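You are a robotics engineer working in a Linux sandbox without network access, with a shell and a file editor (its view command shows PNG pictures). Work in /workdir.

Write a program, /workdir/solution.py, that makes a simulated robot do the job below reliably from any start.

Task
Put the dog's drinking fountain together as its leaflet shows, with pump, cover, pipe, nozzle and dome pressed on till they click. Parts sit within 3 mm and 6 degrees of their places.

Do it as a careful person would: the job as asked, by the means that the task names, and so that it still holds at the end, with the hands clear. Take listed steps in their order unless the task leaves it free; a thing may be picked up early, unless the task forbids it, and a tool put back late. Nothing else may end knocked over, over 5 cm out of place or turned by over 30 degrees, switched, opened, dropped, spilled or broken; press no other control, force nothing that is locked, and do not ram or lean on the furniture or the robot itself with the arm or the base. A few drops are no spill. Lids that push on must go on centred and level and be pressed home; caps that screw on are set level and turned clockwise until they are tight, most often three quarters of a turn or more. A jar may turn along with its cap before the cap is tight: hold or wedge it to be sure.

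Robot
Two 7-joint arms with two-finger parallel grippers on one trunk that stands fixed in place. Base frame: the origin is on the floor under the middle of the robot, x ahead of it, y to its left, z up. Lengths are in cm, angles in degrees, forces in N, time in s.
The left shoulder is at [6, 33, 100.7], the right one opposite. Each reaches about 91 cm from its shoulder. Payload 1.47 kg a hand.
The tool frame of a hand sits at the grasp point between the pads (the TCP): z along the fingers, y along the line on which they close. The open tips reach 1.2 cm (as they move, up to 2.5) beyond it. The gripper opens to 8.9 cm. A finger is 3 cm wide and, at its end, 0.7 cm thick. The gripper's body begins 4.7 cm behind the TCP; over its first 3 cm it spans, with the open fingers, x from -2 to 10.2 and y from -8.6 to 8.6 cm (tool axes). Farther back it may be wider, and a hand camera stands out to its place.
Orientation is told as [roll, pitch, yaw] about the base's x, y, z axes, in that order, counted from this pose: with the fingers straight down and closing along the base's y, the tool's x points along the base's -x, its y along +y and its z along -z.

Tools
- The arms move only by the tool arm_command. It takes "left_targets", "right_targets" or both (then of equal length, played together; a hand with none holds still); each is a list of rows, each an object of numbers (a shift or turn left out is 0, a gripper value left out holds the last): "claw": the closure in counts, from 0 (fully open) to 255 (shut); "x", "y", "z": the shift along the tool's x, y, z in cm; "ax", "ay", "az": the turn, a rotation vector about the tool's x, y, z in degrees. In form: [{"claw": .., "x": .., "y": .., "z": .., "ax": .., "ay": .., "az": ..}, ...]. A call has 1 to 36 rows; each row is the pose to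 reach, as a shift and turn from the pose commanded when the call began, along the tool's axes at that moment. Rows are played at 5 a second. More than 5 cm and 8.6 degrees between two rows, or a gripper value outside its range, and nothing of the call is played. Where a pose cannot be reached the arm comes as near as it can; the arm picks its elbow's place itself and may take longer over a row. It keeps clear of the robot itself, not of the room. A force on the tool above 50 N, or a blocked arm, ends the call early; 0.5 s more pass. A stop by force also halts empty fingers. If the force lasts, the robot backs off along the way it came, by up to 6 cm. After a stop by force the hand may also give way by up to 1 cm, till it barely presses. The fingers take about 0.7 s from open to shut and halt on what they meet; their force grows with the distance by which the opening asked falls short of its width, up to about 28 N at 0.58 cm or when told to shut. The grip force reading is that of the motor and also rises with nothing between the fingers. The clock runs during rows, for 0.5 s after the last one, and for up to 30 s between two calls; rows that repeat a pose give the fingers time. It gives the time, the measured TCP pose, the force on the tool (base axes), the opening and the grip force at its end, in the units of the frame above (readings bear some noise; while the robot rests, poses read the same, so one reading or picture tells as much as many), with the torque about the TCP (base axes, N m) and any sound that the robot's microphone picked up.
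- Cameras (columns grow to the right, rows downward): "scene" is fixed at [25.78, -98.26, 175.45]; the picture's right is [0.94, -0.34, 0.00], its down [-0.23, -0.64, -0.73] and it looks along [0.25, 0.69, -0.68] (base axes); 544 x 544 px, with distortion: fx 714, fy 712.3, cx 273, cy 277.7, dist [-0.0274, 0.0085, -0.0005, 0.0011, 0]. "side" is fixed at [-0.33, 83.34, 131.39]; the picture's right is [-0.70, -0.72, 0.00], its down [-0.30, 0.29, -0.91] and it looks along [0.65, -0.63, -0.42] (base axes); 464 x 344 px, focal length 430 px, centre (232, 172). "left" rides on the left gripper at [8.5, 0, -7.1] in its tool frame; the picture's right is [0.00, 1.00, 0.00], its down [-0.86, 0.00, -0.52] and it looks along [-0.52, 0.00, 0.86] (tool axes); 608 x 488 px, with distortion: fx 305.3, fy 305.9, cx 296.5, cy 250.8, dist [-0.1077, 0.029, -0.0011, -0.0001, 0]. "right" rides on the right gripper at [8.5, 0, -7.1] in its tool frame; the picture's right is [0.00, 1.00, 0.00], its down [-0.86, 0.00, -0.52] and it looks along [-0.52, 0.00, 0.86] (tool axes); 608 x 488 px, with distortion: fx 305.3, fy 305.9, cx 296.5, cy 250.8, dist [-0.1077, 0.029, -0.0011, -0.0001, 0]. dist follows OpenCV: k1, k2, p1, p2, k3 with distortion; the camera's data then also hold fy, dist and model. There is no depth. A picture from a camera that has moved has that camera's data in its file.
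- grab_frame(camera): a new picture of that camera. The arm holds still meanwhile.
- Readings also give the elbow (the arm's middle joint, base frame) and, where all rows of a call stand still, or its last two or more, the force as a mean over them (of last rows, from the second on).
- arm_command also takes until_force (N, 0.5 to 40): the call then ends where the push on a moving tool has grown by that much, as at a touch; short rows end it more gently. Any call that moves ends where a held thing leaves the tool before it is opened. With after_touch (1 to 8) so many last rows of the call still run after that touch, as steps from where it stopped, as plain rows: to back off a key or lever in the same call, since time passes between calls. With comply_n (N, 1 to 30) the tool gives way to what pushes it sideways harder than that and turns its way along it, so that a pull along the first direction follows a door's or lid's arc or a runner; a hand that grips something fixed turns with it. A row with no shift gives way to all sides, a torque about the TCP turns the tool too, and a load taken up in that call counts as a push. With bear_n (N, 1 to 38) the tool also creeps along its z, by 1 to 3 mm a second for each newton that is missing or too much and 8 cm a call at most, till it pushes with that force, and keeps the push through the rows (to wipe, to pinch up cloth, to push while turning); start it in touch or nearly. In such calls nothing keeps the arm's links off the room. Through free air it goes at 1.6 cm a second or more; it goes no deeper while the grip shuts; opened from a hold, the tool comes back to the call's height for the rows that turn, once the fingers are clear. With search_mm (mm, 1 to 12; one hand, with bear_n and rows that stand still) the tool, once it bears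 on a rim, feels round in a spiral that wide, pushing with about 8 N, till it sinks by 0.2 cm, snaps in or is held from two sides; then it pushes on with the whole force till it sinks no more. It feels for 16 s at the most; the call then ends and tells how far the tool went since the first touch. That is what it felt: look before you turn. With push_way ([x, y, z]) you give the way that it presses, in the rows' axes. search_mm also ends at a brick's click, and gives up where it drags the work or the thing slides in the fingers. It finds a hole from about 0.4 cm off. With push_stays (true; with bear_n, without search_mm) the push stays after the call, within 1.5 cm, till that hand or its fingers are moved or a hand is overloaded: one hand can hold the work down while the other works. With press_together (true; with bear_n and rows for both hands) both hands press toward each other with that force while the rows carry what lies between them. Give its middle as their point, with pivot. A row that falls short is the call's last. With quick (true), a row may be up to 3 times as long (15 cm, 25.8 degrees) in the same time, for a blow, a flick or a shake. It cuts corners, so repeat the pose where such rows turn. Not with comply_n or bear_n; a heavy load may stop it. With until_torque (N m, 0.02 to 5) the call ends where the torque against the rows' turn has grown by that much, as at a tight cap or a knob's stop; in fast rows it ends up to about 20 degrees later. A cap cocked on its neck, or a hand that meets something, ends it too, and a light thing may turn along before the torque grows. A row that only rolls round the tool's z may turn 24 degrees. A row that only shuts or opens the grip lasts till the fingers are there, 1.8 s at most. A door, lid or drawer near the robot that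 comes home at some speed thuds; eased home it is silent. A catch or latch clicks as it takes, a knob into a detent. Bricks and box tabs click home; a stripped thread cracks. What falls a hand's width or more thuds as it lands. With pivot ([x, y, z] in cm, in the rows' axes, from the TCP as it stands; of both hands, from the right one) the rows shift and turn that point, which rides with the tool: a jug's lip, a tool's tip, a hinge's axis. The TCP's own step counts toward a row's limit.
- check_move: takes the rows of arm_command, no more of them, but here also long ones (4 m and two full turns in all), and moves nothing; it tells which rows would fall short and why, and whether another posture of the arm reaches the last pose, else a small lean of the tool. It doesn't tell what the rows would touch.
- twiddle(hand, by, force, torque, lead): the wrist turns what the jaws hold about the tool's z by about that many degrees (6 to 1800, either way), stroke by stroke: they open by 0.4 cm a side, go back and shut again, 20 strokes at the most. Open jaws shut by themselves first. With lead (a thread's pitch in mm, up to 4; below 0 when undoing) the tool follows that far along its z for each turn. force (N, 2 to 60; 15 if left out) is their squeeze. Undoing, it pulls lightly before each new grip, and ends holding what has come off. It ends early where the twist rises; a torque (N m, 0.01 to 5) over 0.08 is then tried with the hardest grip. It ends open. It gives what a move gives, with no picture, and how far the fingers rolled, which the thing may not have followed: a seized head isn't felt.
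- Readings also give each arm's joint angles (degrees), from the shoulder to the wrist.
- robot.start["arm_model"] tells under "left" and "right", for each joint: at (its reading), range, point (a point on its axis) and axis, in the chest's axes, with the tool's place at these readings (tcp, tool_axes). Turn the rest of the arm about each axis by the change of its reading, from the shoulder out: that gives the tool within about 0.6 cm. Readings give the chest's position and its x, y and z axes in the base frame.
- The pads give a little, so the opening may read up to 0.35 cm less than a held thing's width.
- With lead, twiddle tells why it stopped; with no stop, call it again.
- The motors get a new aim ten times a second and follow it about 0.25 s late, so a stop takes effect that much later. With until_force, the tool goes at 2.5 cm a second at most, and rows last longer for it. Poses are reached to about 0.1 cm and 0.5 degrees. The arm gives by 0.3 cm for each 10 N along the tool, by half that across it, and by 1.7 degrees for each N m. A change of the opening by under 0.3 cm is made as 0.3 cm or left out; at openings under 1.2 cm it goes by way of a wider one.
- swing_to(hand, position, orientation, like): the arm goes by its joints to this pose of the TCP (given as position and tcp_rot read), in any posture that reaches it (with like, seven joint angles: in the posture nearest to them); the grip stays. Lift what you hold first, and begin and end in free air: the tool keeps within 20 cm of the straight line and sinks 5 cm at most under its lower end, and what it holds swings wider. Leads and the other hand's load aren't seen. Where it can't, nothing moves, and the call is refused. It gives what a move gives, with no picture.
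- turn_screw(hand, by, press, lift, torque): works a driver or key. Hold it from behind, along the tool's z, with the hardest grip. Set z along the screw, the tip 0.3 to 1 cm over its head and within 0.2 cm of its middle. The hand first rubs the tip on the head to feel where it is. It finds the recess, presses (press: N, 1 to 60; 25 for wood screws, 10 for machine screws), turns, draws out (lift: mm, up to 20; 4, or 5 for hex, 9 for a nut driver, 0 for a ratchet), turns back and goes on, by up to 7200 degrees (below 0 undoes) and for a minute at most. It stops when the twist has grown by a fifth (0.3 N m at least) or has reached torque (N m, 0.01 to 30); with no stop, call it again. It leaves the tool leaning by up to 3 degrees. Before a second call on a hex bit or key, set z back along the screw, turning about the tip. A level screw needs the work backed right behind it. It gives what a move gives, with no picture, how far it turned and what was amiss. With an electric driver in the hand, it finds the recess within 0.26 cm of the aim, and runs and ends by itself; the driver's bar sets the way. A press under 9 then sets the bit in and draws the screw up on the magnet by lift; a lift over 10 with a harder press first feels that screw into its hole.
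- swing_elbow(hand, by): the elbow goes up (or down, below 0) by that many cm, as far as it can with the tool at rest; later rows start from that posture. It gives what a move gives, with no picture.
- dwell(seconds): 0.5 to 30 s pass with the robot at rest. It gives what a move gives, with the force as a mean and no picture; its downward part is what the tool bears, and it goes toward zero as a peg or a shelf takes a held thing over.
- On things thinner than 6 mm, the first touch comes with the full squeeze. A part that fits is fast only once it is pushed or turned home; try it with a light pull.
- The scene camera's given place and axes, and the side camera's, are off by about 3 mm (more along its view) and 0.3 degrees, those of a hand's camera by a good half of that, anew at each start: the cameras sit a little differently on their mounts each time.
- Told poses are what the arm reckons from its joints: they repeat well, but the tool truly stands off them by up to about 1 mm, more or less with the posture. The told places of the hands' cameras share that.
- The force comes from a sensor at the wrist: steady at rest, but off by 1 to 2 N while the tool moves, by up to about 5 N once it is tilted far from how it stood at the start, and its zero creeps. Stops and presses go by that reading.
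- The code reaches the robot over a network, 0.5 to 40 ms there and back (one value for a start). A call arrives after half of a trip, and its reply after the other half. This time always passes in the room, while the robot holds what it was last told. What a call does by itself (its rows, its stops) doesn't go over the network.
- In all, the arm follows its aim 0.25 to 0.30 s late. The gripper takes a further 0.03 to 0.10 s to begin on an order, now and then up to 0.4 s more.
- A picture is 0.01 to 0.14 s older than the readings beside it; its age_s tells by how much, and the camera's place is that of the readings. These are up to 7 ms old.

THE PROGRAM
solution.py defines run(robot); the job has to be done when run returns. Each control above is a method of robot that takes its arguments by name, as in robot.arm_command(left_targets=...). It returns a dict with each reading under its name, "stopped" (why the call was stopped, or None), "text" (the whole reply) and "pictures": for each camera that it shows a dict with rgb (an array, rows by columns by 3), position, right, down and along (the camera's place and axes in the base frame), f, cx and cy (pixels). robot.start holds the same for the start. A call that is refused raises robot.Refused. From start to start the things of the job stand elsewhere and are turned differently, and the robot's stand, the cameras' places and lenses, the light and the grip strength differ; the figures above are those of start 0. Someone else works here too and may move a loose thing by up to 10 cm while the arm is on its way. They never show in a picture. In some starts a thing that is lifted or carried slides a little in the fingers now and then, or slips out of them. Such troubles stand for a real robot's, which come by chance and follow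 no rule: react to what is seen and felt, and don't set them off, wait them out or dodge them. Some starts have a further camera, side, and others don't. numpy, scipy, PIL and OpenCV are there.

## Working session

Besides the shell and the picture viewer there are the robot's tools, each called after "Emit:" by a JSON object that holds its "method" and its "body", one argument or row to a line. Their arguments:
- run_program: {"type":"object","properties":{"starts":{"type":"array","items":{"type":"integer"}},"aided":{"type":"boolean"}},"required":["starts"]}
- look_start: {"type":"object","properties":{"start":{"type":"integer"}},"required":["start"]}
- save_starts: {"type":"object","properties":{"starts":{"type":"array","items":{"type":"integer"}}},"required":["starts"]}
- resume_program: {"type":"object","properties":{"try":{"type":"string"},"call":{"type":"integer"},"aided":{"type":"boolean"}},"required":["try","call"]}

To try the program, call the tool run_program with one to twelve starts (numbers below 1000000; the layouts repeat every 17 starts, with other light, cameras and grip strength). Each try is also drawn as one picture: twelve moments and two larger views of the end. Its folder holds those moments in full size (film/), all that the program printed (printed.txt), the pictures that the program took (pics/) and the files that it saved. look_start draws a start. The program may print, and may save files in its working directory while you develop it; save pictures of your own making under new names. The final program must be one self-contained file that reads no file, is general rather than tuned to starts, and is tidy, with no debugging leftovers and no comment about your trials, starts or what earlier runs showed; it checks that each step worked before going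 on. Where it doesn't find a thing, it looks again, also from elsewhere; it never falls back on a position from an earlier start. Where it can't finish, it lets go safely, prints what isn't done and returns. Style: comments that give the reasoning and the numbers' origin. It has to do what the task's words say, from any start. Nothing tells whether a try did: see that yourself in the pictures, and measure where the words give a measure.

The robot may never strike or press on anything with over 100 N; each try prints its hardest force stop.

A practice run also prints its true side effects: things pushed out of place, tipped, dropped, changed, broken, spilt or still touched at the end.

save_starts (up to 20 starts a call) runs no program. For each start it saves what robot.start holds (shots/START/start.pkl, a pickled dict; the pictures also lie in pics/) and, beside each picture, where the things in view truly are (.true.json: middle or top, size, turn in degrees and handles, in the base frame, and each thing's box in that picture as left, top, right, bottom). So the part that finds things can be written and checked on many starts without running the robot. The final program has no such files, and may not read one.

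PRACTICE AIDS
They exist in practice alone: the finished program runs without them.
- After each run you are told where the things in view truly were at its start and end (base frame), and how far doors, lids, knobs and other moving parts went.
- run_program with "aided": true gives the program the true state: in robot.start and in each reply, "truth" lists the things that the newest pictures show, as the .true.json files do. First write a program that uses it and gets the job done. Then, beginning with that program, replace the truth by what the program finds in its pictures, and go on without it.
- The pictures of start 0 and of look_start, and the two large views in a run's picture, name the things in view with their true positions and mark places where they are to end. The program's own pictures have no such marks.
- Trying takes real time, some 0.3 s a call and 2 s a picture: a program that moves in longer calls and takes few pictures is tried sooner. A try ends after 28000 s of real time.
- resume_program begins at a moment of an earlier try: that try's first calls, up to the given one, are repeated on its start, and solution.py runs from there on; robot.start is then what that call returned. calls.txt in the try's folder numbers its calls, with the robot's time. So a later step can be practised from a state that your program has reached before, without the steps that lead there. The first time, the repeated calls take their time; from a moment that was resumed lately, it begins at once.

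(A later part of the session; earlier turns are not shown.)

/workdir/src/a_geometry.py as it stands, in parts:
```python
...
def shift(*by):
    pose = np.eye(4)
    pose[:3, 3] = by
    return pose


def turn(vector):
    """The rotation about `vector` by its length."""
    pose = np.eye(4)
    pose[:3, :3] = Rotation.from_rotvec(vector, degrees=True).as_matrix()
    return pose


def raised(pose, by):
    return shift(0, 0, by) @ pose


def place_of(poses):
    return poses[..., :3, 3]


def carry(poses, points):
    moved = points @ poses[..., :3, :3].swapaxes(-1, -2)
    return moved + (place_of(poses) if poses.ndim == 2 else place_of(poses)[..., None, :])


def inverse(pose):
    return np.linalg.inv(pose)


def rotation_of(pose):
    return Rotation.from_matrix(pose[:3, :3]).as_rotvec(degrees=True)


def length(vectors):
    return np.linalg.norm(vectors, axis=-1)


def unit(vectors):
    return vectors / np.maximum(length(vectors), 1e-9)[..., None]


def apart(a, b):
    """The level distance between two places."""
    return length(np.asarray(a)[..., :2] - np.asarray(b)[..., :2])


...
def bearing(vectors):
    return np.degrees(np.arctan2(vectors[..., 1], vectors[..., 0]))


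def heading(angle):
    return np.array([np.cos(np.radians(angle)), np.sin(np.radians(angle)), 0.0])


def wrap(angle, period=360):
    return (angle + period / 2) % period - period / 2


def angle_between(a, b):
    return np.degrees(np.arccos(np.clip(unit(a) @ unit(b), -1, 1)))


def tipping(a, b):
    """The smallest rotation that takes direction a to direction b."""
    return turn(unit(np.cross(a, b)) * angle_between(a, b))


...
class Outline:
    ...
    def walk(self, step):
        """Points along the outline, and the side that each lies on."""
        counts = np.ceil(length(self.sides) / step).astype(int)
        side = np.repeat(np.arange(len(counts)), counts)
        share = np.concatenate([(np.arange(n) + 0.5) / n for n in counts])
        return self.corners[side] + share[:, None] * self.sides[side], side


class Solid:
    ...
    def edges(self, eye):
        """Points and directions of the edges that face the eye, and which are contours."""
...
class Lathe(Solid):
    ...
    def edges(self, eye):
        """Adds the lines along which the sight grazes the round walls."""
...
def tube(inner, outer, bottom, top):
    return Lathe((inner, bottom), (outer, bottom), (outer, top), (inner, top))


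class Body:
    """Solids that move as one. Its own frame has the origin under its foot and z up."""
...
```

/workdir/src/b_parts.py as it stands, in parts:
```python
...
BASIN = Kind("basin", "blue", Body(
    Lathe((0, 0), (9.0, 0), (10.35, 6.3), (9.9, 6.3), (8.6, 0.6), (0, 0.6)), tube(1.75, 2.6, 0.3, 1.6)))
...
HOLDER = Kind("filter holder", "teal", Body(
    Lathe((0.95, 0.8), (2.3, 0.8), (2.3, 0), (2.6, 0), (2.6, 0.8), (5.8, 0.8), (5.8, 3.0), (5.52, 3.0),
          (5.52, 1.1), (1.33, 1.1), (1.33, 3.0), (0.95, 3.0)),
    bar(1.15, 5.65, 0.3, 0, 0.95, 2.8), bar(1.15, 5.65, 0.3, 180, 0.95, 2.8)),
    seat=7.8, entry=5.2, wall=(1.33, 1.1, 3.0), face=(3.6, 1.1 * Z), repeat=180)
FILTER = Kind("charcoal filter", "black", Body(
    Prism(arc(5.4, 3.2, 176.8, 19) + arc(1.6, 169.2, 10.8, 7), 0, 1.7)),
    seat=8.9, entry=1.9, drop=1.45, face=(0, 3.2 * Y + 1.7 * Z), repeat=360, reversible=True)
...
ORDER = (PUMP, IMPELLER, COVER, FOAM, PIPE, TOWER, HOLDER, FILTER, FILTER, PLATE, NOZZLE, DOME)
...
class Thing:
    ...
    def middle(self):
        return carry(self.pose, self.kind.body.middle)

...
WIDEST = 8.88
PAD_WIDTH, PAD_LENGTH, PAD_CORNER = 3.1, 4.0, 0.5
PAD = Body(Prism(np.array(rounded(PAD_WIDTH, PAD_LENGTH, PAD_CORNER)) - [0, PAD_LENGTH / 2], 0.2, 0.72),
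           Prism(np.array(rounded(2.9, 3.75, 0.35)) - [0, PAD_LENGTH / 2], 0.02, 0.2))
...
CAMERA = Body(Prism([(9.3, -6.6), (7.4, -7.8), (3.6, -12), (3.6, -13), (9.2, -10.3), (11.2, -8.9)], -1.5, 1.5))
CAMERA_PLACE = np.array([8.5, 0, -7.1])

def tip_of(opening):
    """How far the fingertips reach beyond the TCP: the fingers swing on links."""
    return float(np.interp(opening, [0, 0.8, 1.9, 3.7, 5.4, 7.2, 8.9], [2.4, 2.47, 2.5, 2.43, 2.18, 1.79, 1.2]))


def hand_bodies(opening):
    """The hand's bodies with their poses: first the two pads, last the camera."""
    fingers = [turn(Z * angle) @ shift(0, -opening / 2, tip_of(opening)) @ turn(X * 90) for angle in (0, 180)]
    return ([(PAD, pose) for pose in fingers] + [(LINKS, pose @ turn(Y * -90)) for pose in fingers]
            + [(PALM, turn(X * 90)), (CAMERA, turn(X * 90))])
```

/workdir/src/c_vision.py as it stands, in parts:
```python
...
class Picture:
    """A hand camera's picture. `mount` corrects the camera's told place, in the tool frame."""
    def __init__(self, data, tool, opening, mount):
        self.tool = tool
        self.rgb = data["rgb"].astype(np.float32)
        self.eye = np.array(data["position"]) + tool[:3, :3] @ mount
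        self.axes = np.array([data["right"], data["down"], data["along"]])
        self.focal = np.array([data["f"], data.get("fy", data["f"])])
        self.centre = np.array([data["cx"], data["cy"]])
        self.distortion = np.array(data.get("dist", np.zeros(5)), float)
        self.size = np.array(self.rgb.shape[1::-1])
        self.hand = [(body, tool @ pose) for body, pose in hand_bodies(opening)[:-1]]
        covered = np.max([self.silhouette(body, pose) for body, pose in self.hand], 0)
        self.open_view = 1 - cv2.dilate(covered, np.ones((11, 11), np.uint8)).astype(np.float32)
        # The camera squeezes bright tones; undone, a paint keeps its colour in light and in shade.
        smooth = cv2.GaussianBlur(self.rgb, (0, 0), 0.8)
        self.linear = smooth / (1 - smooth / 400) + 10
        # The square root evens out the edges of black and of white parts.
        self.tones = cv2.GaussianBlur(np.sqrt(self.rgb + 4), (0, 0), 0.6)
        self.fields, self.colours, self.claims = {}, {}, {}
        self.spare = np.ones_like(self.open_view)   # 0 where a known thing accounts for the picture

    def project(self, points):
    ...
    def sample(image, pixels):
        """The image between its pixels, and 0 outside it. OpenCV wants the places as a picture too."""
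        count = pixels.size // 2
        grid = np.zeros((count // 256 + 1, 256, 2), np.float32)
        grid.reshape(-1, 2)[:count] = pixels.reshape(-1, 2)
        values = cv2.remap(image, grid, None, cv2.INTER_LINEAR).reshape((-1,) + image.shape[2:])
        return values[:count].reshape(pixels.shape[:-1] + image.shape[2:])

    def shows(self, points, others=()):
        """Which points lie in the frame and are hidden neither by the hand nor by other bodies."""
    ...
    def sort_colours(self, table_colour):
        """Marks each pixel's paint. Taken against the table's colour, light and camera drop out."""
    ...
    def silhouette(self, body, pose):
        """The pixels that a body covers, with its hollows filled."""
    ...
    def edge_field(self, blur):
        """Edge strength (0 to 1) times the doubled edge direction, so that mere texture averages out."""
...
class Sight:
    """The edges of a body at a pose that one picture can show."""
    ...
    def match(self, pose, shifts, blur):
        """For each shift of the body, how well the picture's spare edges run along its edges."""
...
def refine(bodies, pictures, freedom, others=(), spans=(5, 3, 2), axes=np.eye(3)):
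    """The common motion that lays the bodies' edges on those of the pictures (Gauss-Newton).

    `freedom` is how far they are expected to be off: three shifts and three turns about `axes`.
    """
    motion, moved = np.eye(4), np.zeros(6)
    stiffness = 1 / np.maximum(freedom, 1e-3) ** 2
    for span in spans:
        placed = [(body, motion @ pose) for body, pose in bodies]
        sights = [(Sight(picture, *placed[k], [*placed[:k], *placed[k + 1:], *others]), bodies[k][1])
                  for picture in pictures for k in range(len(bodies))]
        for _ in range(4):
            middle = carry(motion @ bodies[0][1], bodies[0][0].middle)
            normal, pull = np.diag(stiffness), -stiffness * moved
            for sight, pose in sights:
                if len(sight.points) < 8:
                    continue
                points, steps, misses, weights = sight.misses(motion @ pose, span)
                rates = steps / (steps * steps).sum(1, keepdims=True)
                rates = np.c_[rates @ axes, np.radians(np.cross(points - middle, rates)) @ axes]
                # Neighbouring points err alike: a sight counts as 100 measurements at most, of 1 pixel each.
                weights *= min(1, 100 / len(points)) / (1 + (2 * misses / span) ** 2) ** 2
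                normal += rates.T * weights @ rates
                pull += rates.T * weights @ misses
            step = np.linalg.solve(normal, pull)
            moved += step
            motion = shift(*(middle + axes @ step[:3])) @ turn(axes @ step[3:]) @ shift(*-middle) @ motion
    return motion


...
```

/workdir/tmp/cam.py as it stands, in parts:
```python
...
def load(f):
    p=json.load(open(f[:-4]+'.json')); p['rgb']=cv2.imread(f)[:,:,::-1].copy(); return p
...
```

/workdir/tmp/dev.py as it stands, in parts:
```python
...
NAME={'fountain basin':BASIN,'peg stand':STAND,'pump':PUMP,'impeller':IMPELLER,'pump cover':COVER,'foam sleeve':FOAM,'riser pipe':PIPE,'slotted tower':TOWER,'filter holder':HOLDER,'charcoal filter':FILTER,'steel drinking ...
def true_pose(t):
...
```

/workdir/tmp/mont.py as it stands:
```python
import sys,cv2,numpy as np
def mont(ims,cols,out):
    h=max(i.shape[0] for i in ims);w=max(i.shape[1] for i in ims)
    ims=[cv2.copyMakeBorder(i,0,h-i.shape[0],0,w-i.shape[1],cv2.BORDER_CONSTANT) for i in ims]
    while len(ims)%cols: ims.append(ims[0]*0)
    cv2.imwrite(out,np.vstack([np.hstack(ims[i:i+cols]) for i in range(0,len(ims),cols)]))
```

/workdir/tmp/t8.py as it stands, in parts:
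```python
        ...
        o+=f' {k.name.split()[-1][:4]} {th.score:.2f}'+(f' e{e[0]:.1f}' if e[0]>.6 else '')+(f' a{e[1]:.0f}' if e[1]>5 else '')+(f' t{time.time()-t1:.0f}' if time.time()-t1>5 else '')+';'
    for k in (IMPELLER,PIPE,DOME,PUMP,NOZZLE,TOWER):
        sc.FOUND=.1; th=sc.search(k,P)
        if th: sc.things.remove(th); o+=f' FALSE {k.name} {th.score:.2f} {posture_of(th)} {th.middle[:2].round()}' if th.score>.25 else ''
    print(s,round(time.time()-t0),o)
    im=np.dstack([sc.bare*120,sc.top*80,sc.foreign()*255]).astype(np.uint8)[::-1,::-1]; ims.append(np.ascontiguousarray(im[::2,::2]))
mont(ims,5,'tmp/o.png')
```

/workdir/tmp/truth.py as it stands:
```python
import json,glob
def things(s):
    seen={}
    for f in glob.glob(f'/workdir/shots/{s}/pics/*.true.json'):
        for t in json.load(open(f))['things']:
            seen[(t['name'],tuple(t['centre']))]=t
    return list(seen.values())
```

View /workdir/tmp/o.png

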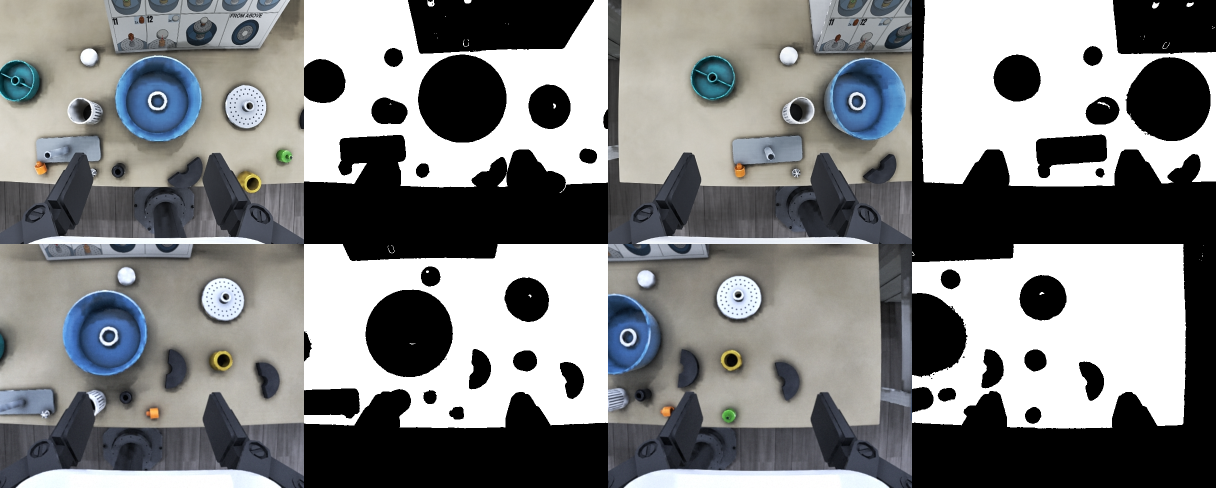

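```bash
cd /workdir; cat > src/d_scene.py <<'E'


# ---------------------------------------------------------------------------------------------
# What is known of the table and the things on it.
# ---------------------------------------------------------------------------------------------

CELL = 0.25
GRID = np.moveaxis(np.mgrid[25:120:CELL, -90:90:CELL], 0, -1)   # the map: all that the arms reach
FOUND = 0.3     # a true match scores about twice this, a chance match about half


def cells(points):
    index = np.round((points[..., :2] - GRID[0, 0]) / CELL).astype(int)
    return tuple(np.moveaxis(np.clip(index, 0, np.array(GRID.shape[:2]) - 1), -1, 0))


def cover(points):
    """The map cells within the outline of some points."""
    corners = cv2.convexHull(np.stack(cells(points)[::-1], 1).astype(np.int32))
    return cv2.fillConvexPoly(np.zeros(GRID.shape[:2], np.uint8), corners, 1) > 0


def room_in(mask):
    """For each map cell of a mask, the distance to the mask's border."""
    return cv2.distanceTransform(mask.astype(np.uint8), cv2.DIST_L2, cv2.DIST_MASK_PRECISE) * CELL


def wide_part(mask, radius):
    """What a disc of that radius can sweep within a mask."""
    return room_in(room_in(mask) < radius) < radius


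def widened(heights, margin):
    return cv2.dilate(heights, cv2.getStructuringElement(cv2.MORPH_ELLIPSE, (2 * round(margin / CELL) + 1,) * 2))


def resting(kind, lean):
    """The pose of a kind that rests at height 0 with its middle over the origin and its axis leaning to +x."""
    pose = turn(Y * lean) @ shift(*-kind.body.middle)
    return raised(pose, -carry(pose, kind.body.corners)[:, 2].min())


def lean_of(thing):
    return angle_between(thing.axis, Z)


def is_lying(thing):
    return 25 < lean_of(thing) < 155


def facing_skin(picture, body, pose):
    """Some points on the side of a body that is turned to the camera."""
    eye, skin, normals = carry(inverse(pose), picture.eye), body.skin[:300], body.normals[:300]
    return carry(pose, skin[(unit(eye - skin) * normals).sum(1) > 0.35])


def rate(thing, pictures, others=()):
    """How well the pictures bear a thing out (0 to about 0.8), and the most of it that one could show."""
    scores, shares = [], []
    for picture in pictures:
        sight = Sight(picture, thing.kind.body, thing.pose, others)
        skin = facing_skin(picture, thing.kind.body, thing.pose)
        pixels = picture.project(skin[picture.shows(skin, others)])
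        seen = picture.sample(picture.open_view, pixels).sum()
        painted = picture.sample(picture.colours[thing.kind.colour], pixels).sum() / seen if seen > 3 else 1.0
        # Bores and shade hide up to 40 % of a part's paint.
        scores.append(sight.match(thing.pose, np.zeros((1, 3)), 0.6)[0] * min(1, painted / 0.6) / thing.kind.clarity)
        shares.append(sight.share)
    return np.average(scores, weights=np.square(shares) + 1e-6), max(shares)


def guesses(kind, lean, picture, area, level):
    """Tries a kind in every turn at every place where the picture shows its colour."""
    body = kind.body
    period = kind.repeat if lean % 180 == 0 else 180 if kind.reversible else 360
    # The turns are so close that no point of it is more than 0.35 cm from where it is in one of them.
    count = max(1, int(np.ceil(np.radians(period) * body.reach / 0.7)))
    poses = [turn(Z * period * k / count) @ resting(kind, lean) for k in range(count)]
    pixel = (picture.eye[2] - level) / picture.focal[0]
    painted = picture.colours[kind.colour] * picture.spare
    solid = np.maximum(painted, 0.8 * (picture.open_view - picture.colours["table"]) * picture.spare)

    stride = 2 if body.radius > 5 else 1
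    places = GRID[::stride, ::stride][area[::stride, ::stride]]
    places = np.c_[places, np.full(len(places), level)]
    nearby = cv2.blur(painted, (int(2 * body.radius / pixel) + 1,) * 2)
    places = places[picture.sample(nearby, picture.project(places + carry(poses[0], body.middle))) > 0.15]

    # First by outline, which is cheap: filled inside and clear around. Within a tile a thing looks the same.
    tiles = np.unique(np.floor(places[:, :2] / (6 * stride)), axis=0, return_inverse=True)[1].ravel()
    trials = []
    for tile in np.unique(tiles):
        centre = places[tiles == tile].mean(0)
        shifts = places[tiles == tile] - centre
        moves = picture.project(centre + carry(poses[0], body.middle) + shifts)
        moves = (moves - moves.mean(0))[:, None]
        for pose in poses:
            pose = shift(*centre) @ pose
            inside = picture.project(facing_skin(picture, body, pose))
            rim = cv2.convexHull(picture.project(carry(pose, body.corners[::3])).astype(np.float32))[:, 0]
            rim = rim + unit(rim - rim.mean(0)) * 0.7 / pixel
            filled = picture.sample(solid, inside[:30] + moves).mean(1)
            fit = np.where(filled > 0.65, filled - 0.3 * picture.sample(solid, rim[::2] + moves).mean(1), 0)
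            if fit.max() > 0:
                trials.append((fit.max(), pose, shifts[fit > fit.max() - 0.15]))

    # Then by edges. An outline says less of a small thing, so more of its trials go on.
    for _, pose, shifts in sorted(trials, key=lambda trial: -trial[0])[:int(4 + 500 / body.reach ** 2)]:
        sight = Sight(picture, body, pose)
        scores = sight.match(pose, shifts, max(0.6, round(0.3 * stride / pixel) / 2)) * min(1, 1.5 * sight.share)
        yield Thing(kind, shift(*shifts[scores.argmax()]) @ pose, scores.max())


class Scene:
    def __init__(self, level):
        self.level = level                              # the table's height
        self.loose = []                                 # things that lie about
        self.stack = []                                 # the basin and what has been fitted, in order
        self.refuted = []                               # what was taken for a part, and was none from nearby
        self.bare = np.zeros(GRID.shape[:2], bool)      # where the table's top has been seen, or a part on it

    def of_kind(self, kind):
        return [thing for thing in self.loose if thing.kind is kind]

    def bodies(self, without=()):
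        return [(thing.kind.body, thing.pose) for thing in self.stack + self.loose if thing not in without]

    def map_table(self, pictures):
        points = np.dstack([GRID, np.full(self.bare.shape, self.level)])
        for picture in pictures:
            plain = picture.colours["table"] * (length(picture.edge_field(1.0)) < 0.45)
            self.bare |= wide_part(picture.sample(plain, picture.project(points)) > 0.9, 1.5)

    def top(self):
        """The table's extent. Floor and paper can have its colour, but an edge parts them from it."""
        pieces, _ = ndimage.label(wide_part(self.bare, 1.5))
        return cover(GRID[pieces == pieces[cells(self.stack[0].middle)] if self.stack else pieces > 0])

    def foreign(self, radius=2.0):
        """Where something wide stands that is no known part (the leaflet, a plant), or nothing was seen."""
        past_front_edge = np.maximum.accumulate(self.top(), 0)
        return wide_part(past_front_edge & ~self.bare, radius)

    def heights(self, things, with_foreign=False):
        """The height of what stands on each map cell, widened by a cell; 0 where nothing does."""
        heights = np.zeros(self.bare.shape, np.float32)
        if with_foreign and self.stack:
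            # The leaflet leans back by 26 degrees and is 28 cm high; 15 degrees are counted on.
            foreign = self.foreign()
            heights[:] = foreign * (self.level + np.minimum(4 + np.cumsum(foreign, 0) * CELL * 3.7, 28))
        for thing in things:
            points = carry(thing.pose, np.r_[thing.kind.body.skin, thing.kind.body.corners])
            np.maximum.at(heights, cells(points), points[:, 2])
        return widened(heights, CELL)

    def account(self, pictures):
        """Marks what the known things explain, so that nothing else is seen into it."""
        for picture in pictures:
            claimed = np.zeros(picture.spare.shape, np.uint8)
            for thing in self.stack + self.loose:
                mask = picture.silhouette(thing.kind.body, thing.pose)
                if thing.kind not in (BASIN, STAND):
                    claimed |= mask
                elif mask.any():
                    # Other things may rest on these, so only their edges are theirs.
                    points = Sight(picture, thing.kind.body, thing.pose).points
                    for pixel in picture.project(carry(thing.pose, points[length(points[:, :2]) > 1])):
                        cv2.circle(claimed, pixel.round().astype(int), 2, 1, -1)
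            picture.spare = 1 - cv2.dilate(claimed, np.ones((3, 3))).astype(np.float32)

    def settle(self, thing, pictures, spans=(4, 2.5, 2)):
        """Fits a roughly placed thing to the pictures and gives its score; None if they can't show it."""
        others = self.bodies(without=[thing] + self.of_kind(STAND))
        lean = 8 if is_lying(thing) else 0
        freedom = [1, 1, 0.4, lean, lean, 20 if lean or thing.kind.repeat else 0]
        thing.pose = refine([(thing.kind.body, thing.pose)], pictures, freedom, others, spans) @ thing.pose
        thing.score, share = rate(thing, pictures, others)
        return thing.score if share > 0.5 else None

    def clashes(self, thing):
        """Whether a thing would take up the room of a known one, or has been refuted."""
        for other in self.stack + self.loose + [other for other in self.refuted if other.kind is thing.kind]:
            if other.kind is BASIN:
                if apart(thing.middle, other.middle) < 2.5:
                    return True
            elif STAND not in (thing.kind, other.kind) and length(thing.middle - other.middle) < 2:
                return True
        return False

    def search(self, kind, pictures):
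        """Looks for one more thing of a kind, first in the posture in which it usually rests."""
        leans = [90, 0] if kind is NOZZLE else [0] + [90] * bool(kind.leans)
        leans += [180] * (not kind.reversible and kind not in (BASIN, STAND))
        area = (room_in(self.top()) > 0.5) & (room_in(~self.foreign(kind.body.radius + 2)) > 1)
        self.account(pictures)
        found = []
        for lean in leans:
            trials = [(guess, picture) for picture in pictures
                      for guess in guesses(kind, lean, picture, area, self.level) if not self.clashes(guess)]
            trials.sort(key=lambda trial: -trial[0].score)
            if kind is PIPE and lean == 0:
                trials[:0] = [(Thing(PIPE, raised(stand.pose, STAND_TOP)), pictures[-1]) for stand in self.of_kind(STAND)]
            odds = 1.0 if lean == leans[0] else 0.8
            for guess, picture in trials[:8]:
                alone = self.settle(guess, [picture]) or 0
                joint = Thing(kind, guess.pose)
                # It may have been moved between two pictures, so one picture alone counts too, but less.
                joint.score, guess.score = odds * (self.settle(joint, pictures) or 0), odds * 0.7 * alone
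                found += [joint, guess]
            if any(thing.score > 1.3 * FOUND for thing in found):
                break
        for picture in pictures:
            picture.spare = np.ones_like(picture.spare)
        best = max(found, key=lambda thing: thing.score, default=None)
        if best is None or best.score < FOUND:
            return None
        (self.stack if kind is BASIN else self.loose).append(best)
        self.bare |= room_in(~cover(carry(best.pose, kind.body.corners))) < 1
        return best
E
python - <<'E'
p='/workdir/src/c_vision.py'; s=open(p).read()
s=s.replace("self.fields, self.colours, self.claims = {}, {}, {}","self.fields, self.colours = {}, {}")
s=s.replace("stiffness = 1 / np.maximum(freedom, 1e-3) ** 2","stiffness = 1 / np.maximum(freedom, 1e-3) ** 2")
open(p,'w').write(s)
p='/workdir/tmp/t8.py'; s=open(p).read()
s=s.replace("        sc.FOUND=.1; th=sc.search(k,P)\n","        import dev; dev.FOUND=.2; th=sc.search(k,P); dev.FOUND=.3\n").replace("sc.things.remove","sc.loose.remove").replace("{posture_of(th)}","{lean_of(th):.0f}").replace("sc.top*80","sc.top()*80")
s=s.replace("    for k in (IMPELLER,PIPE,DOME,PUMP,NOZZLE,TOWER):","    for k in (IMPELLER,):")
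open(p,'w').write(s)
E
(python tmp/t8.py 1 2 3 4 6 > tmp/a.txt 2>&1 &  python tmp/t8.py 7 9 10 11 13 > tmp/b.txt 2>&1; wait); cat tmp/a.txt tmp/b.txt
```

```text
1 26  basi 0.71; hold 0.64; plat 0.66; stan 0.54; filt 0.65; filt 0.62; towe 0.73; pipe 0.54; slee 0.69; dome 0.72; cove 0.66; nozz 0.63; pump 0.67; impe 0.41; FALSE impeller 0.26 95 [58. -2.]
2 23  basi 0.70; hold 0.69; plat 0.66; stan 0.57 e0.9; filt 0.61; filt 0.53; towe 0.71; pipe 0.65; slee 0.63; dome 0.84; cove 0.57; nozz 0.66; pump 0.63; impe 0.46; FALSE impeller 0.33 85 [52. 30.]
3 27  basi 0.67; hold 0.65; plat 0.64; stan 0.51 e0.8; filt 0.63; filt 0.56; towe 0.64; pipe 0.44; slee 0.71; dome 0.67; cove 0.57; nozz 0.53 a5; pump 0.69; impe 0.47; FALSE impeller 0.28 85 [52. -2.]
4 19  basi 0.70; hold 0.67; plat 0.61; stan 0.54; filt 0.63; filt 0.59; towe 0.44; pipe 0.62; slee 0.66; dome 0.72; cove 0.62; nozz 0.60 a7; pump 0.71; impe 0.44 e8.9 a90; FALSE impeller 0.37 0 [58. 21.]
6 21  basi 0.69; hold 0.67; plat 0.62; stan 0.54 e0.6; filt 0.70; filt 0.50; towe 0.65; pipe 0.47; slee 0.62; dome 0.73; cove 0.69; nozz 0.67; pump 0.65; impe 0.45; FALSE impeller 0.27 90 [58. -7.]
7 26  basi 0.71; hold 0.69; plat 0.68; stan 0.54; filt 0.63; filt 0.58; towe 0.72; pipe 0.62; slee 0.69; dome 0.74; cove 0.64; nozz 0.51 e1.2 a42; pump 0.68; impe 0.53; FALSE impeller 0.36 107 [ 42. -24.]
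9 21  basi 0.72; hold 0.65; plat 0.69; stan 0.57; filt 0.72; filt 0.65; towe 0.69; pipe 0.60; slee 0.67; dome 0.80; cove 0.63; nozz 0.56; pump 0.73; impe 0.45;
10 28  basi 0.69; hold 0.64; plat 0.67; stan 0.52; filt 0.61; filt 0.56; towe 0.60; pipe 0.61; slee 0.67; dome 0.80; cove 0.62; nozz 0.66; pump 0.70; impe 0.33 t6; FALSE impeller 0.28 86 [56. 30.]
11 29  basi 0.71; hold 0.67; plat 0.60; stan 0.54; filt 0.64; filt 0.58; towe 0.51; pipe 0.59; slee 0.67; dome 0.85; cove 0.68; nozz 0.61; pump 0.69; impe 0.39 t7; FALSE impeller 0.26 90 [55. 38.]
13 23  basi 0.63; hold 0.72; plat 0.69; stan 0.48; filt 0.64; filt 0.58; towe 0.69; pipe 0.44; slee 0.68; dome 0.64; cove 0.52; nozz 0.66; pump 0.51; impell NONE;
```

```bash
cd /workdir; cat > src/e_arm.py <<'E'


# ---------------------------------------------------------------------------------------------
# One arm with its hand and camera.
# ---------------------------------------------------------------------------------------------

class Trouble(Exception):
    """A step did not go as it should. The work is then looked over, and the step tried again."""


DOWN = turn(X * 180)    # the fingers point down, and the camera is on the side away from the robot
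REACH = 63.5            # from shoulder to wrist; 64.9 cm with the elbow straight


def leaning(azimuth, tilt):
    """The hand with its fingers `tilt` off the vertical, pointing toward an azimuth."""
    return turn(Z * azimuth) @ turn(Y * -tilt) @ DOWN


def between(first, last, step):
    """Poses on the straight way, at most `step` cm and 7.5 degrees apart (a row may turn by 8.6)."""
    count = max(1, int(np.ceil(max(gap(first, last) / (step, 7.5)))))
    way, spin = place_of(last) - place_of(first), rotation_of(inverse(first) @ last)
    return [shift(*way * k / count) @ first @ turn(spin * k / count) for k in range(1, count + 1)]


class Arm:
    def __init__(self, robot, side, readings):
        self.robot, self.side, self.readings = robot, side, readings
        self.sign = 1 if side == "left" else -1
        self.shoulder = np.array([6, 33 * self.sign, 100.7])
        self.home = shift(32, 50 * self.sign, 108) @ leaning(30 * self.sign, 0)
        self.mount, self.table_colour = np.zeros(3), None
        self.load = None        # the part in the fingers, with its pose in the tool frame
        self.clicked = False

    def read(self, name):
        return np.array(self.readings[f"{self.side}_{name}"], float)

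    @property
    def pose(self):
        roll, pitch, yaw = self.read("tcp_rot")
        return shift(*self.read("position")) @ turn(Z * yaw) @ turn(Y * pitch) @ turn(X * roll) @ turn(Y * 180)

    @property
    def opening(self):
        return float(self.read("gripper_width"))

    def picture(self):
        reply = self.robot.grab_frame(camera=self.side)
        self.readings.update(reply)
        picture = Picture(reply["pictures"][self.side], self.pose, self.opening, self.mount)
        if self.table_colour is not None:
            picture.sort_colours(self.table_colour)
        return picture

    # What the arm can reach. These take one tool pose or an array of them.

    def wrist(self, poses):
        """By the arm's model the wrist lies 24.7 cm behind the TCP, and from there 7.6 cm toward the shoulder."""
        along = poses[..., :3, 2]
        behind = place_of(poses) - 24.7 * along
        inward = self.shoulder - behind
        return behind + 7.6 * unit(inward - along * (inward * along).sum(-1, keepdims=True))

    def stretch(self, poses):
        return length(self.wrist(poses) - self.shoulder)

    def azimuth(self, poses):
        return bearing(self.wrist(poses) - self.shoulder)

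    def twist(self, poses):
        """How far the hand is rolled against the arm: about the last joint's angle, which ends at 175."""
        across, along = poses[..., :3, 0], poses[..., :3, 2]
        return wrap(bearing(across + along * across[..., 2:] / (1.0001 - along[..., 2:])) - self.azimuth(poses))

    def within_reach(self, pose):
        for _ in range(3):
            pose = shift(*heading(self.azimuth(pose)) * min(0, REACH - self.stretch(pose))) @ pose
        return pose

    def sweep(self, last):
        """Poses from here to `last` on which the last joint turns the way that avoids its stop."""
        first, joint = self.pose, self.sign * self.read("joint angles")[6]
        twists = (joint + wrap(self.twist(first) - joint), self.twist(last))
        ends = np.array([[*place_of(pose), *rotation_of(tipping(-Z, pose[:3, 2])), self.azimuth(pose) + twist]
                         for pose, twist in zip((first, last), twists)])
        way = ends[1] - ends[0]
        count = 2 + int(max(length(way[:3]) / 3, np.hypot(length(way[3:6]), way[6]) / 6.5))
        return [shift(*row[:3]) @ turn(row[3:6]) @ turn(Z * row[6]) @ DOWN for row in np.linspace(*ends, count)]

    def can_reach(self, pose, lift):
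        """Asks the robot itself, which also knows its joint limits and its own body."""
        way = [self.within_reach(above) for above in self.sweep(raised(pose, lift))[::-4][::-1]]
        return "every row is in reach" in self.robot.check_move(**self.targets(self.rows(way + [pose])))["text"]

    # Moving.

    def rows(self, poses):
        steps = inverse(self.pose) @ np.array(poses)
        return [dict(zip(("x", "y", "z", "ax", "ay", "az"), map(float, [*place_of(step), *rotation_of(step)])))
                for step in steps]

    def targets(self, rows):
        return {f"{self.side}_targets": rows}

    def play(self, rows, **options):
        """Gives why the call was stopped, or None."""
        reply = self.robot.arm_command(**self.targets(rows), **options)
        self.readings.update(reply)
        self.clicked |= "snap" in str(reply.get("heard"))
        return reply["stopped"]

    def move(self, *poses, step=4.0, touch=None):
        """Goes through the poses. With `touch` it ends on meeting that force, and then gives False."""
        path = [row for ends in zip([self.pose, *poses], poses) for row in between(*ends, step)]
        options = {"until_force": touch} if touch else {}
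        # 22 rows turn by less than half a turn, so that their rotation vectors are unambiguous.
        for first in range(0, len(path), 22):
            stopped = self.play(self.rows(path[first:first + 22]), **options)
            if stopped and touch and "as much as was asked" in stopped:
                return False
            if stopped:
                raise Trouble(stopped)
        if any(gap(self.pose, poses[-1]) > (0.8, 3)):
            raise Trouble("the arm fell short of its aim")
        return True

    def grip(self, opening):
        """The claw's count runs linearly from 8.93 cm at 0 to shut at 255."""
        self.play([{"claw": float(np.clip((8.93 - opening) / 0.0352, 0, 255))}])

    def nudge(self, step):
        """Shifts the commanded pose, from which a loaded arm stands off."""
        return self.play([dict(zip("xyz", map(float, step @ self.pose[:3, :3])))])

    def bear(self, force, lowest):
        """Pushes straight down until that force, a new click or the height `lowest`, and eases off again.

        The arm is a spring of about 13 N/cm that skids outward by a third of what it is bent. The steps
        make up for that and yield to sideways force, or the loose basin would be shoved along.
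        """
        start, unloaded, asked = place_of(self.pose), self.read("ft_force"), np.zeros(3)
        inward, clicked = -heading(self.azimuth(self.pose)), self.clicked
        for _ in range(25):
            felt = self.read("ft_force") - unloaded
            if felt[2] >= force or self.clicked != clicked or self.pose[2, 3] <= lowest:
                break
            step = felt * (0.02, 0.02, 0) + (inward / 3 - Z) * np.clip((force - felt[2]) / 15, 0.12, 0.45)
            if self.nudge(step):
                return
            asked += step
        self.nudge(place_of(self.pose) - start - asked)
E
cat > src/f_plan.py <<'E'


# ---------------------------------------------------------------------------------------------
# Planning: which arm takes a part, how, and whether it is set down once on the way.
# All approaches are vertical, so a hand that is clear of the height map has a clear way there.
# ---------------------------------------------------------------------------------------------

PICK_GAP, RELEASE_GAP = 1.5, 1.1    # how much wider than a part the fingers are to come and to go
FILTER_WIDTH = 4.8                  # from its straight face to its arc, 1.6 cm beside its middle
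TURNS = np.array([turn(Z * angle) for angle in range(0, 360, 15)])


def width_of(kind):
    return 2 * kind.wall[0] if kind.wall else FILTER_WIDTH


def pad_outline(tool, opening):
    """Points round the pad, brought into the plane midway between the fingers."""
    x, z = PAD.solids[0].outline.walk(0.05)[0].T
    return carry(tool, np.c_[x, 0 * x, z + tip_of(opening)])


@cache
def grasps(kind):
    """Tool poses in a part's own frame, and for each a cost that grows as the hold gets shorter."""
    found, width = [], width_of(kind)
    if kind is FILTER:
        # A pad over the notch would wedge in it, so the pads lie beside it, their inner corners on the filter.
        for side, azimuth, tilt, depth in product((1, -1), (0, 180), (0, 8, 20, 35), (0.7, 0.95, 1.45)):
            tool = leaning(azimuth, tilt)
            tool = raised(tool, kind.body.height - depth - pad_outline(tool, width)[:, 2].min())
            pad = pad_outline(tool, width)
            corner = carry(tool, np.array([[x, 0, tip_of(width) - PAD_CORNER] for x in (-1.05, 1.05)]))
            if corner[np.argmin(side * corner[:, 0]), 2] < kind.body.height - 0.13:
                inner = (side * pad[pad[:, 2] < kind.body.height, 0]).min()
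                found.append((shift(side * (1.55 - inner), 0.3 + width / 2, 0) @ tool, 0.5 / depth + tilt / 60))
    else:
        _, bottom, top = kind.wall
        tilts = [sign * tilt for tilt in (10, 20, 30, 40, 50, 60, 90) for sign in (1, -1)] + [0]
        for tilt, ahead, depth in product(tilts, (0, 0.25, 0.5, 0.9), (0.75, 1.15, 1.6, 2.2, 3.0)):
            tool = leaning(0, tilt) @ shift(0, 0, -tip_of(width))
            tool = shift(ahead * np.sign(tilt), 0, top - depth - pad_outline(tool, width)[:, 2].min()) @ tool
            # The pads touch along a line; count its length for a part that is 0.3 cm off either way.
            pad = pad_outline(tool, width)
            lines = [np.clip(pad[np.abs(pad[:, 0] - x) < 0.04, 2], bottom, top) for x in (-0.3, 0.3)]
            hold = min(np.ptp(line) if len(line) else 0 for line in lines)
            if hold > 0.45 and (tilt or not ahead):
                found.append((tool, 0.6 / hold))
    return tuple(np.array(column) for column in zip(*found))


@cache
def hand_skin(opening):
    """Points all over the hand, and the height that each has to keep over what lies below."""
    points, margins = [], []
    for body, pose in hand_bodies(opening) + [(FLANGE, np.eye(4))]:
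        spacing, margin = (0.25, 0.2) if body is PAD else (1.0, 0.6)
        cloud = carry(pose, body.corners if body is PAD else np.r_[body.corners, body.skin])
        points.append(cloud[np.unique(np.round(cloud / spacing), axis=0, return_index=True)[1]])
        margins += [margin] * len(points[-1])
    return np.concatenate(points), np.array(margins)


class Room:
    """What a hand has to keep clear of. It may come close to the `near` things; others cost extra."""
    BERTHS = ((0.6, 0.8), (1.2, 0.4), (2.0, 0.2))   # sideways distance, and the cost of going nearer

    def __init__(self, scene, near, without=()):
        others = scene.heights([t for t in scene.stack + scene.loose if t not in [*near, *without]], with_foreign=True)
        self.heights = np.maximum(np.maximum(others, scene.heights(near)), scene.level)
        self.berths = [(widened(others, distance), cost) for distance, cost in self.BERTHS]

    def shortfall(self, tools, opening):
        """How much higher the hand would have to be."""
        skin, margins = hand_skin(opening)
        points = carry(tools, skin)
        return (self.heights[cells(points)] + margins - points[..., 2]).max(-1)

    def cost(self, tools, opening, slack):
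        cost = np.where(self.shortfall(tools, opening) <= slack, 0, np.inf)
        clear = cost == 0
        points = carry(tools[clear], hand_skin(opening)[0][::2])
        below = cells(points)
        cost[clear] = sum(extra * (heights[below] > points[..., 2]).any(1) for heights, extra in self.berths)
        return cost

    def wrist_cost(self, wrists):
        """The wrist is a ball of 6 cm."""
        points = wrists[..., None, :] + np.array([4 * heading(angle) - 5 * Z for angle in range(0, 360, 60)])
        below = cells(points)
        return np.where((np.maximum(self.berths[-1][0][below], self.heights[below]) + 2 < points[..., 2]).all(-1), 0, np.inf)


@dataclass
class Site:
    """The poses in which a part is or may be put, and how the hand has to come and go there."""
    room: Room
    poses: np.ndarray
    opening: float
    lift: float = 5.0       # the height of the vertical approach
    slack: float = 0.0      # how much higher the hand may stop
    is_seat: bool = False


class Planner:
    DETOUR = 1.0    # the cost of setting a part down on the way
    EASY = 2.2      # a direct way that costs less is taken without looking for others

    def __init__(self, arms, scene):
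        self.arms, self.scene = arms, scene
        self.failed = []    # arms with tool poses that they could not reach

    def effort(self, arm, tools, lift):
        """An upright hand near the middle of its range sees best and reaches most truly."""
        tilt = np.degrees(np.arccos(np.clip(-tools[..., 2, 2], -1, 1)))
        twist, stretch = np.abs(arm.twist(tools)), arm.stretch(tools)
        farthest = np.maximum(stretch, arm.stretch(raised(tools, lift)))
        cost = (tilt / 50 + np.maximum(tilt - 35, 0) / 25 + twist / 400 + np.maximum(twist - 135, 0) / 50
                + np.maximum(farthest - 61.5, 0) / 5 + np.maximum(32 - stretch, 0) / 10
                + np.maximum(-tools[..., 2, 0], 0))     # the camera hangs under the hand
        possible = (tilt < 62) & (twist < 162) & (farthest < REACH) & (stretch > 22)
        for pose in (pose for other, pose in self.failed if other is arm):
            possible &= (length(place_of(tools) - place_of(pose)) > 3) | (
                np.abs(tools[..., :3, :3] - pose[:3, :3]).max((-1, -2)) > 0.22)
        return np.where(possible, cost, np.inf)

    def ways(self, site, tools):
        """For each arm and grasp, the least cost of working at a site, and the part's pose for it."""
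        hands = site.poses[:, None] @ tools
        costs = np.array([self.effort(arm, hands, site.lift) + site.room.wrist_cost(arm.wrist(hands)) for arm in self.arms])
        for k in range(len(hands)):
            possible = np.isfinite(costs[:, k]).any(0)
            costs[:, k, possible] += site.room.cost(hands[k, possible], site.opening, site.slack)
        return costs.min(1), site.poses[costs.argmin(1)]

    def site_of(self, thing):
        kind, pose = thing.kind, thing.pose
        poses = pose[None]
        if kind.wall:
            if is_lying(thing):
                # Rolled so that one of the turns has the fingers close level.
                pose = shift(*place_of(pose)) @ turn(Z * bearing(thing.axis)) @ turn(Y * lean_of(thing))
            poses = pose @ TURNS
        if kind.reversible:
            poses = np.r_[poses, poses @ shift(0, 0, kind.body.height) @ turn(Y * 180)]
        return Site(Room(self.scene, [thing] + self.scene.stack[1:]), poses, min(width_of(kind) + PICK_GAP, WIDEST))

    def seat(self, kind):
        stack = self.scene.stack
        poses = raised(stack[0].pose, kind.seat) @ TURNS
        if kind is FILTER:
            holder = next(thing for thing in stack if thing.kind is HOLDER)
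            pockets = TURNS[[0, 12]] if stack[-1] is holder else (inverse(holder.pose) @ stack[-1].pose @ TURNS[12])[None]
            poses = np.array([shift(0, 0, kind.seat - holder.kind.seat) @ holder.pose @ turn(Z * bearing(p[:3, 0]))
                              for p in pockets])
        top = max(thing.kind.seat + thing.kind.body.height for thing in stack)
        return Site(Room(self.scene, stack[1:]), poses, width_of(kind) + RELEASE_GAP, top + 1.5 - kind.seat, kind.drop, True)

    def stops(self, kind, without=(), count=6):
        """Free spots on the table, at best such as both arms reach easily; each with its sites, upright first."""
        scene, room = self.scene, Room(self.scene, [], without)
        free = room_in(scene.top() & (room.heights <= scene.level + 0.01))
        farther = np.max([apart(GRID, arm.shoulder) for arm in self.arms], 0)
        merit = np.where(free > kind.body.reach + 2, np.minimum(free, kind.body.reach + 6) - 0.15 * farther, -np.inf)
        opening = min(width_of(kind) + PICK_GAP, WIDEST)
        for _ in range(count):
            if np.isinf(merit.max()):
                return
            spot = GRID[np.unravel_index(merit.argmax(), merit.shape)]
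            merit[apart(GRID, spot) < 9] = -np.inf
            at = shift(*spot, scene.level)
            yield [Site(room, at @ TURNS @ resting(kind, 0), opening)] + [
                Site(room, at @ heading_turn @ resting(kind, 90) @ TURNS[::12], opening)
                for heading_turn in TURNS[::2] if kind.leans]

    def route(self, thing):
        """The first leg of the cheapest way to the seat: arm, tool pose at the thing, and the site it goes to."""
        tools, holds = grasps(thing.kind)
        seat = self.seat(thing.kind)
        (here, poses), there = self.ways(self.site_of(thing), tools), self.ways(seat, tools)[0]
        options = [(here + holds + there, seat)]
        if options[0][0].min() > self.EASY:
            for upright, *lying in self.stops(thing.kind, without=[thing]):
                standing = self.ways(upright, tools)[0]
                onward = self.DETOUR + (standing + holds + there).min()
                options.append((here + holds + standing + onward, upright))
                for site in lying if lean_of(thing) > 25 else ():
                    costs = self.ways(site, tools)[0]
                    rest = self.DETOUR + min((costs + holds + there).min(), (costs + holds + standing).min() + onward)
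                    options.append((here + holds + costs + rest, site))
        costs, site = min(options, key=lambda option: option[0].min())
        if np.isinf(costs.min()):
            raise Trouble(f"no way to bring the {thing.kind.name} to its place")
        arm, grasp = np.unravel_index(costs.argmin(), costs.shape)
        return self.arms[arm], poses[arm, grasp] @ tools[grasp], site

    def placing(self, arm, held, sites):
        """The best of the sites for a part that is held in this way, and the part's pose there."""
        index = self.arms.index(arm)
        options = [(costs[index, 0], poses[index, 0], site) for site in sites
                   for costs, poses in [self.ways(site, inverse(held)[None])]]
        cost, pose, site = min(options, key=lambda option: option[0], default=(np.inf, None, None))
        if np.isinf(cost):
            raise Trouble("no way to put the part down as it is held")
        return site, pose

    def pressing(self, point, opening, preferred):
        """An arm and a tool pose with the lowest corners of the fingertips on a point."""
        tools = []
        for tilt in (0, 8, 16, 24, 32):
            pad = pad_outline(leaning(0, tilt), opening)
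            tools.append(shift(*-pad[pad[:, 2] < pad[:, 2].min() + 0.01].mean(0)) @ leaning(0, tilt))
        # The hand's own clearance of 0.2 cm is given up here, since it is meant to touch.
        costs, poses = self.ways(Site(Room(self.scene, self.scene.stack[1:]), shift(*point) @ TURNS, opening, 3, 0.3), np.array(tools))
        costs += [[0 if arm is preferred else 0.35] for arm in self.arms]
        if np.isinf(costs.min()):
            raise Trouble("no way to press")
        arm, index = np.unravel_index(costs.argmin(), costs.shape)
        return self.arms[arm], poses[arm, index] @ tools[index]
E
python - <<'E'
p='/workdir/src/b_parts.py'; s=open(p).read()
s=s.replace("CAMERA_PLACE = np","FLANGE = Body(tube(0, 4.8, -28, -17))\nCAMERA_PLACE = np")
open(p,'w').write(s)
E
cat > tmp/t12.py <<'E'
from dev import *
import time
class R: pass
for s in map(int,sys.argv[1:]):
    T=[t for t in things(s) if t['name'] in NAME]
    D=pickle.load(open(f'shots/{s}/start.pkl','rb'))
    arms=[Arm(None,h,D) for h in ('left','right')]; sc=Scene(74.)
    for t in T:
        th=Thing(NAME[t['name']],true_pose(t))
        if th.kind is FILTER: th.pose=shift(*t['centre'][:2],74)@turn(Z*t['yaw'])@shift(0,-2.85,0)
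        (sc.stack if th.kind is BASIN else sc.loose).append(th)
    b=sc.stack[0]
    sc.bare[(GRID[...,0]>42)&(GRID[...,0]<110)&(abs(GRID[...,1])<72)]=True
    xl=max([b.middle[0]+12.3]+[t.middle[0]+t.kind.body.radius+2 for t in sc.loose if abs(t.middle[1]-b.middle[1])<22])
    sc.bare[(GRID[...,0]>xl)&(abs(GRID[...,1]-b.middle[1])<22)]=False
    pl=Planner(arms,sc); o=''; t0=time.time()
    def d(a,T): return f"{a.side[0]}{angle_between(T[:3,2],-Z):.0f}/{a.twist(T):.0f}"
    for k in ORDER:
        o+=' | '+k.name.split()[-1][:4]
        for n in range(4):
            th=sc.of_kind(k)[0]
            try:
                a,tool,site=pl.route(th); held=inverse(tool)@th.pose
                # as planned pose may be turned
                site,pose=pl.placing(a,held,[site])
            except Trouble as e: o+=' FAIL '+str(e); sc.loose.remove(th); pose=pl.seat(k).poses[0]; sc.stack.append(Thing(k,pose)); break
            o+=f" {d(a,tool)}>{d(a,pose@inverse(held))}"; sc.loose.remove(th)
            if site.is_seat:
                sc.stack.append(Thing(k,pose))
                try: a2,T2=pl.pressing(carry(pose,k.face[1]),k.face[0],a); o+=' p'+d(a2,T2).split('/')[0]
                except Trouble: o+=' NOPRESS'
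                break
            sc.loose.append(Thing(k,pose)); o+=f"@{pose[0,3]:.0f},{pose[1,3]:.0f}"
    print(s,round(time.time()-t0),o,flush=True)
E
python tmp/t12.py 0 1 3
```

```text
0 19  | pump l10/4>l10/5 pl16 | impe l10/-3>l10/5 pl16 | cove l10/-4>l10/5 pl16 | slee r30/7>r30/0 pl16 | pipe l10/-1>l10/5 pl16 | towe l20/-8>l20/5 pl16 | hold l10/-13>l10/5 pl16 | filt r0/-84>r0/-5@53,-13 r0/-14>r0/3@52,4 l8/65>l8/-26 pl16 | filt l8/83>l8/-30 pl16 | plat r40/2>r40/0 pl16 | nozz l40/-59>l50/6 pl16 | dome l20/-3>l20/5 pl16
1 15  | pump r10/-1>r10/8 pr16 | impe l10/35>l10/1 pl8 | cove r10/7>r10/8 pr16 | slee r10/3>r10/8 pr16 | pipe l10/-6>l10/1 pl16 | towe l10/-0>l10/1 pl8 | hold l10/-3>l10/1 pl8 | filt l0/9>l0/-1 pl8 | filt r0/-9>r0/0@55,-23 r0/0>r0/0@55,-23 r0/0>r0/0@55,-23 r0/0>r0/0@55,-23 | plat r30/17>r30/8 pr16 | nozz l50/-10>l40/91 pl16 | dome l20/-4>l20/1 pl16
3 14  | pump l0/5>l0/-6 pl0 | impe l0/-7>l0/-21 pl0 | cove l0/-4>l0/-6 pl0 | slee r0/-4>r0/-4 pr0 | pipe l0/-1>l0/-6 pl8 | towe l10/-7>l10/-7 pl0 | hold l20/-10>l20/-7 pl0 | filt r0/-79>r0/83 pr0 | filt r0/-78>r0/-3@53,-15 r0/-3>r0/2@49,-7 l0/-109>l0/-40 pl8 | plat r10/-3>r10/-4 pr8 | nozz l40/3>l50/-8 pl8 | dome l50/-5>l50/-8 pl8
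```

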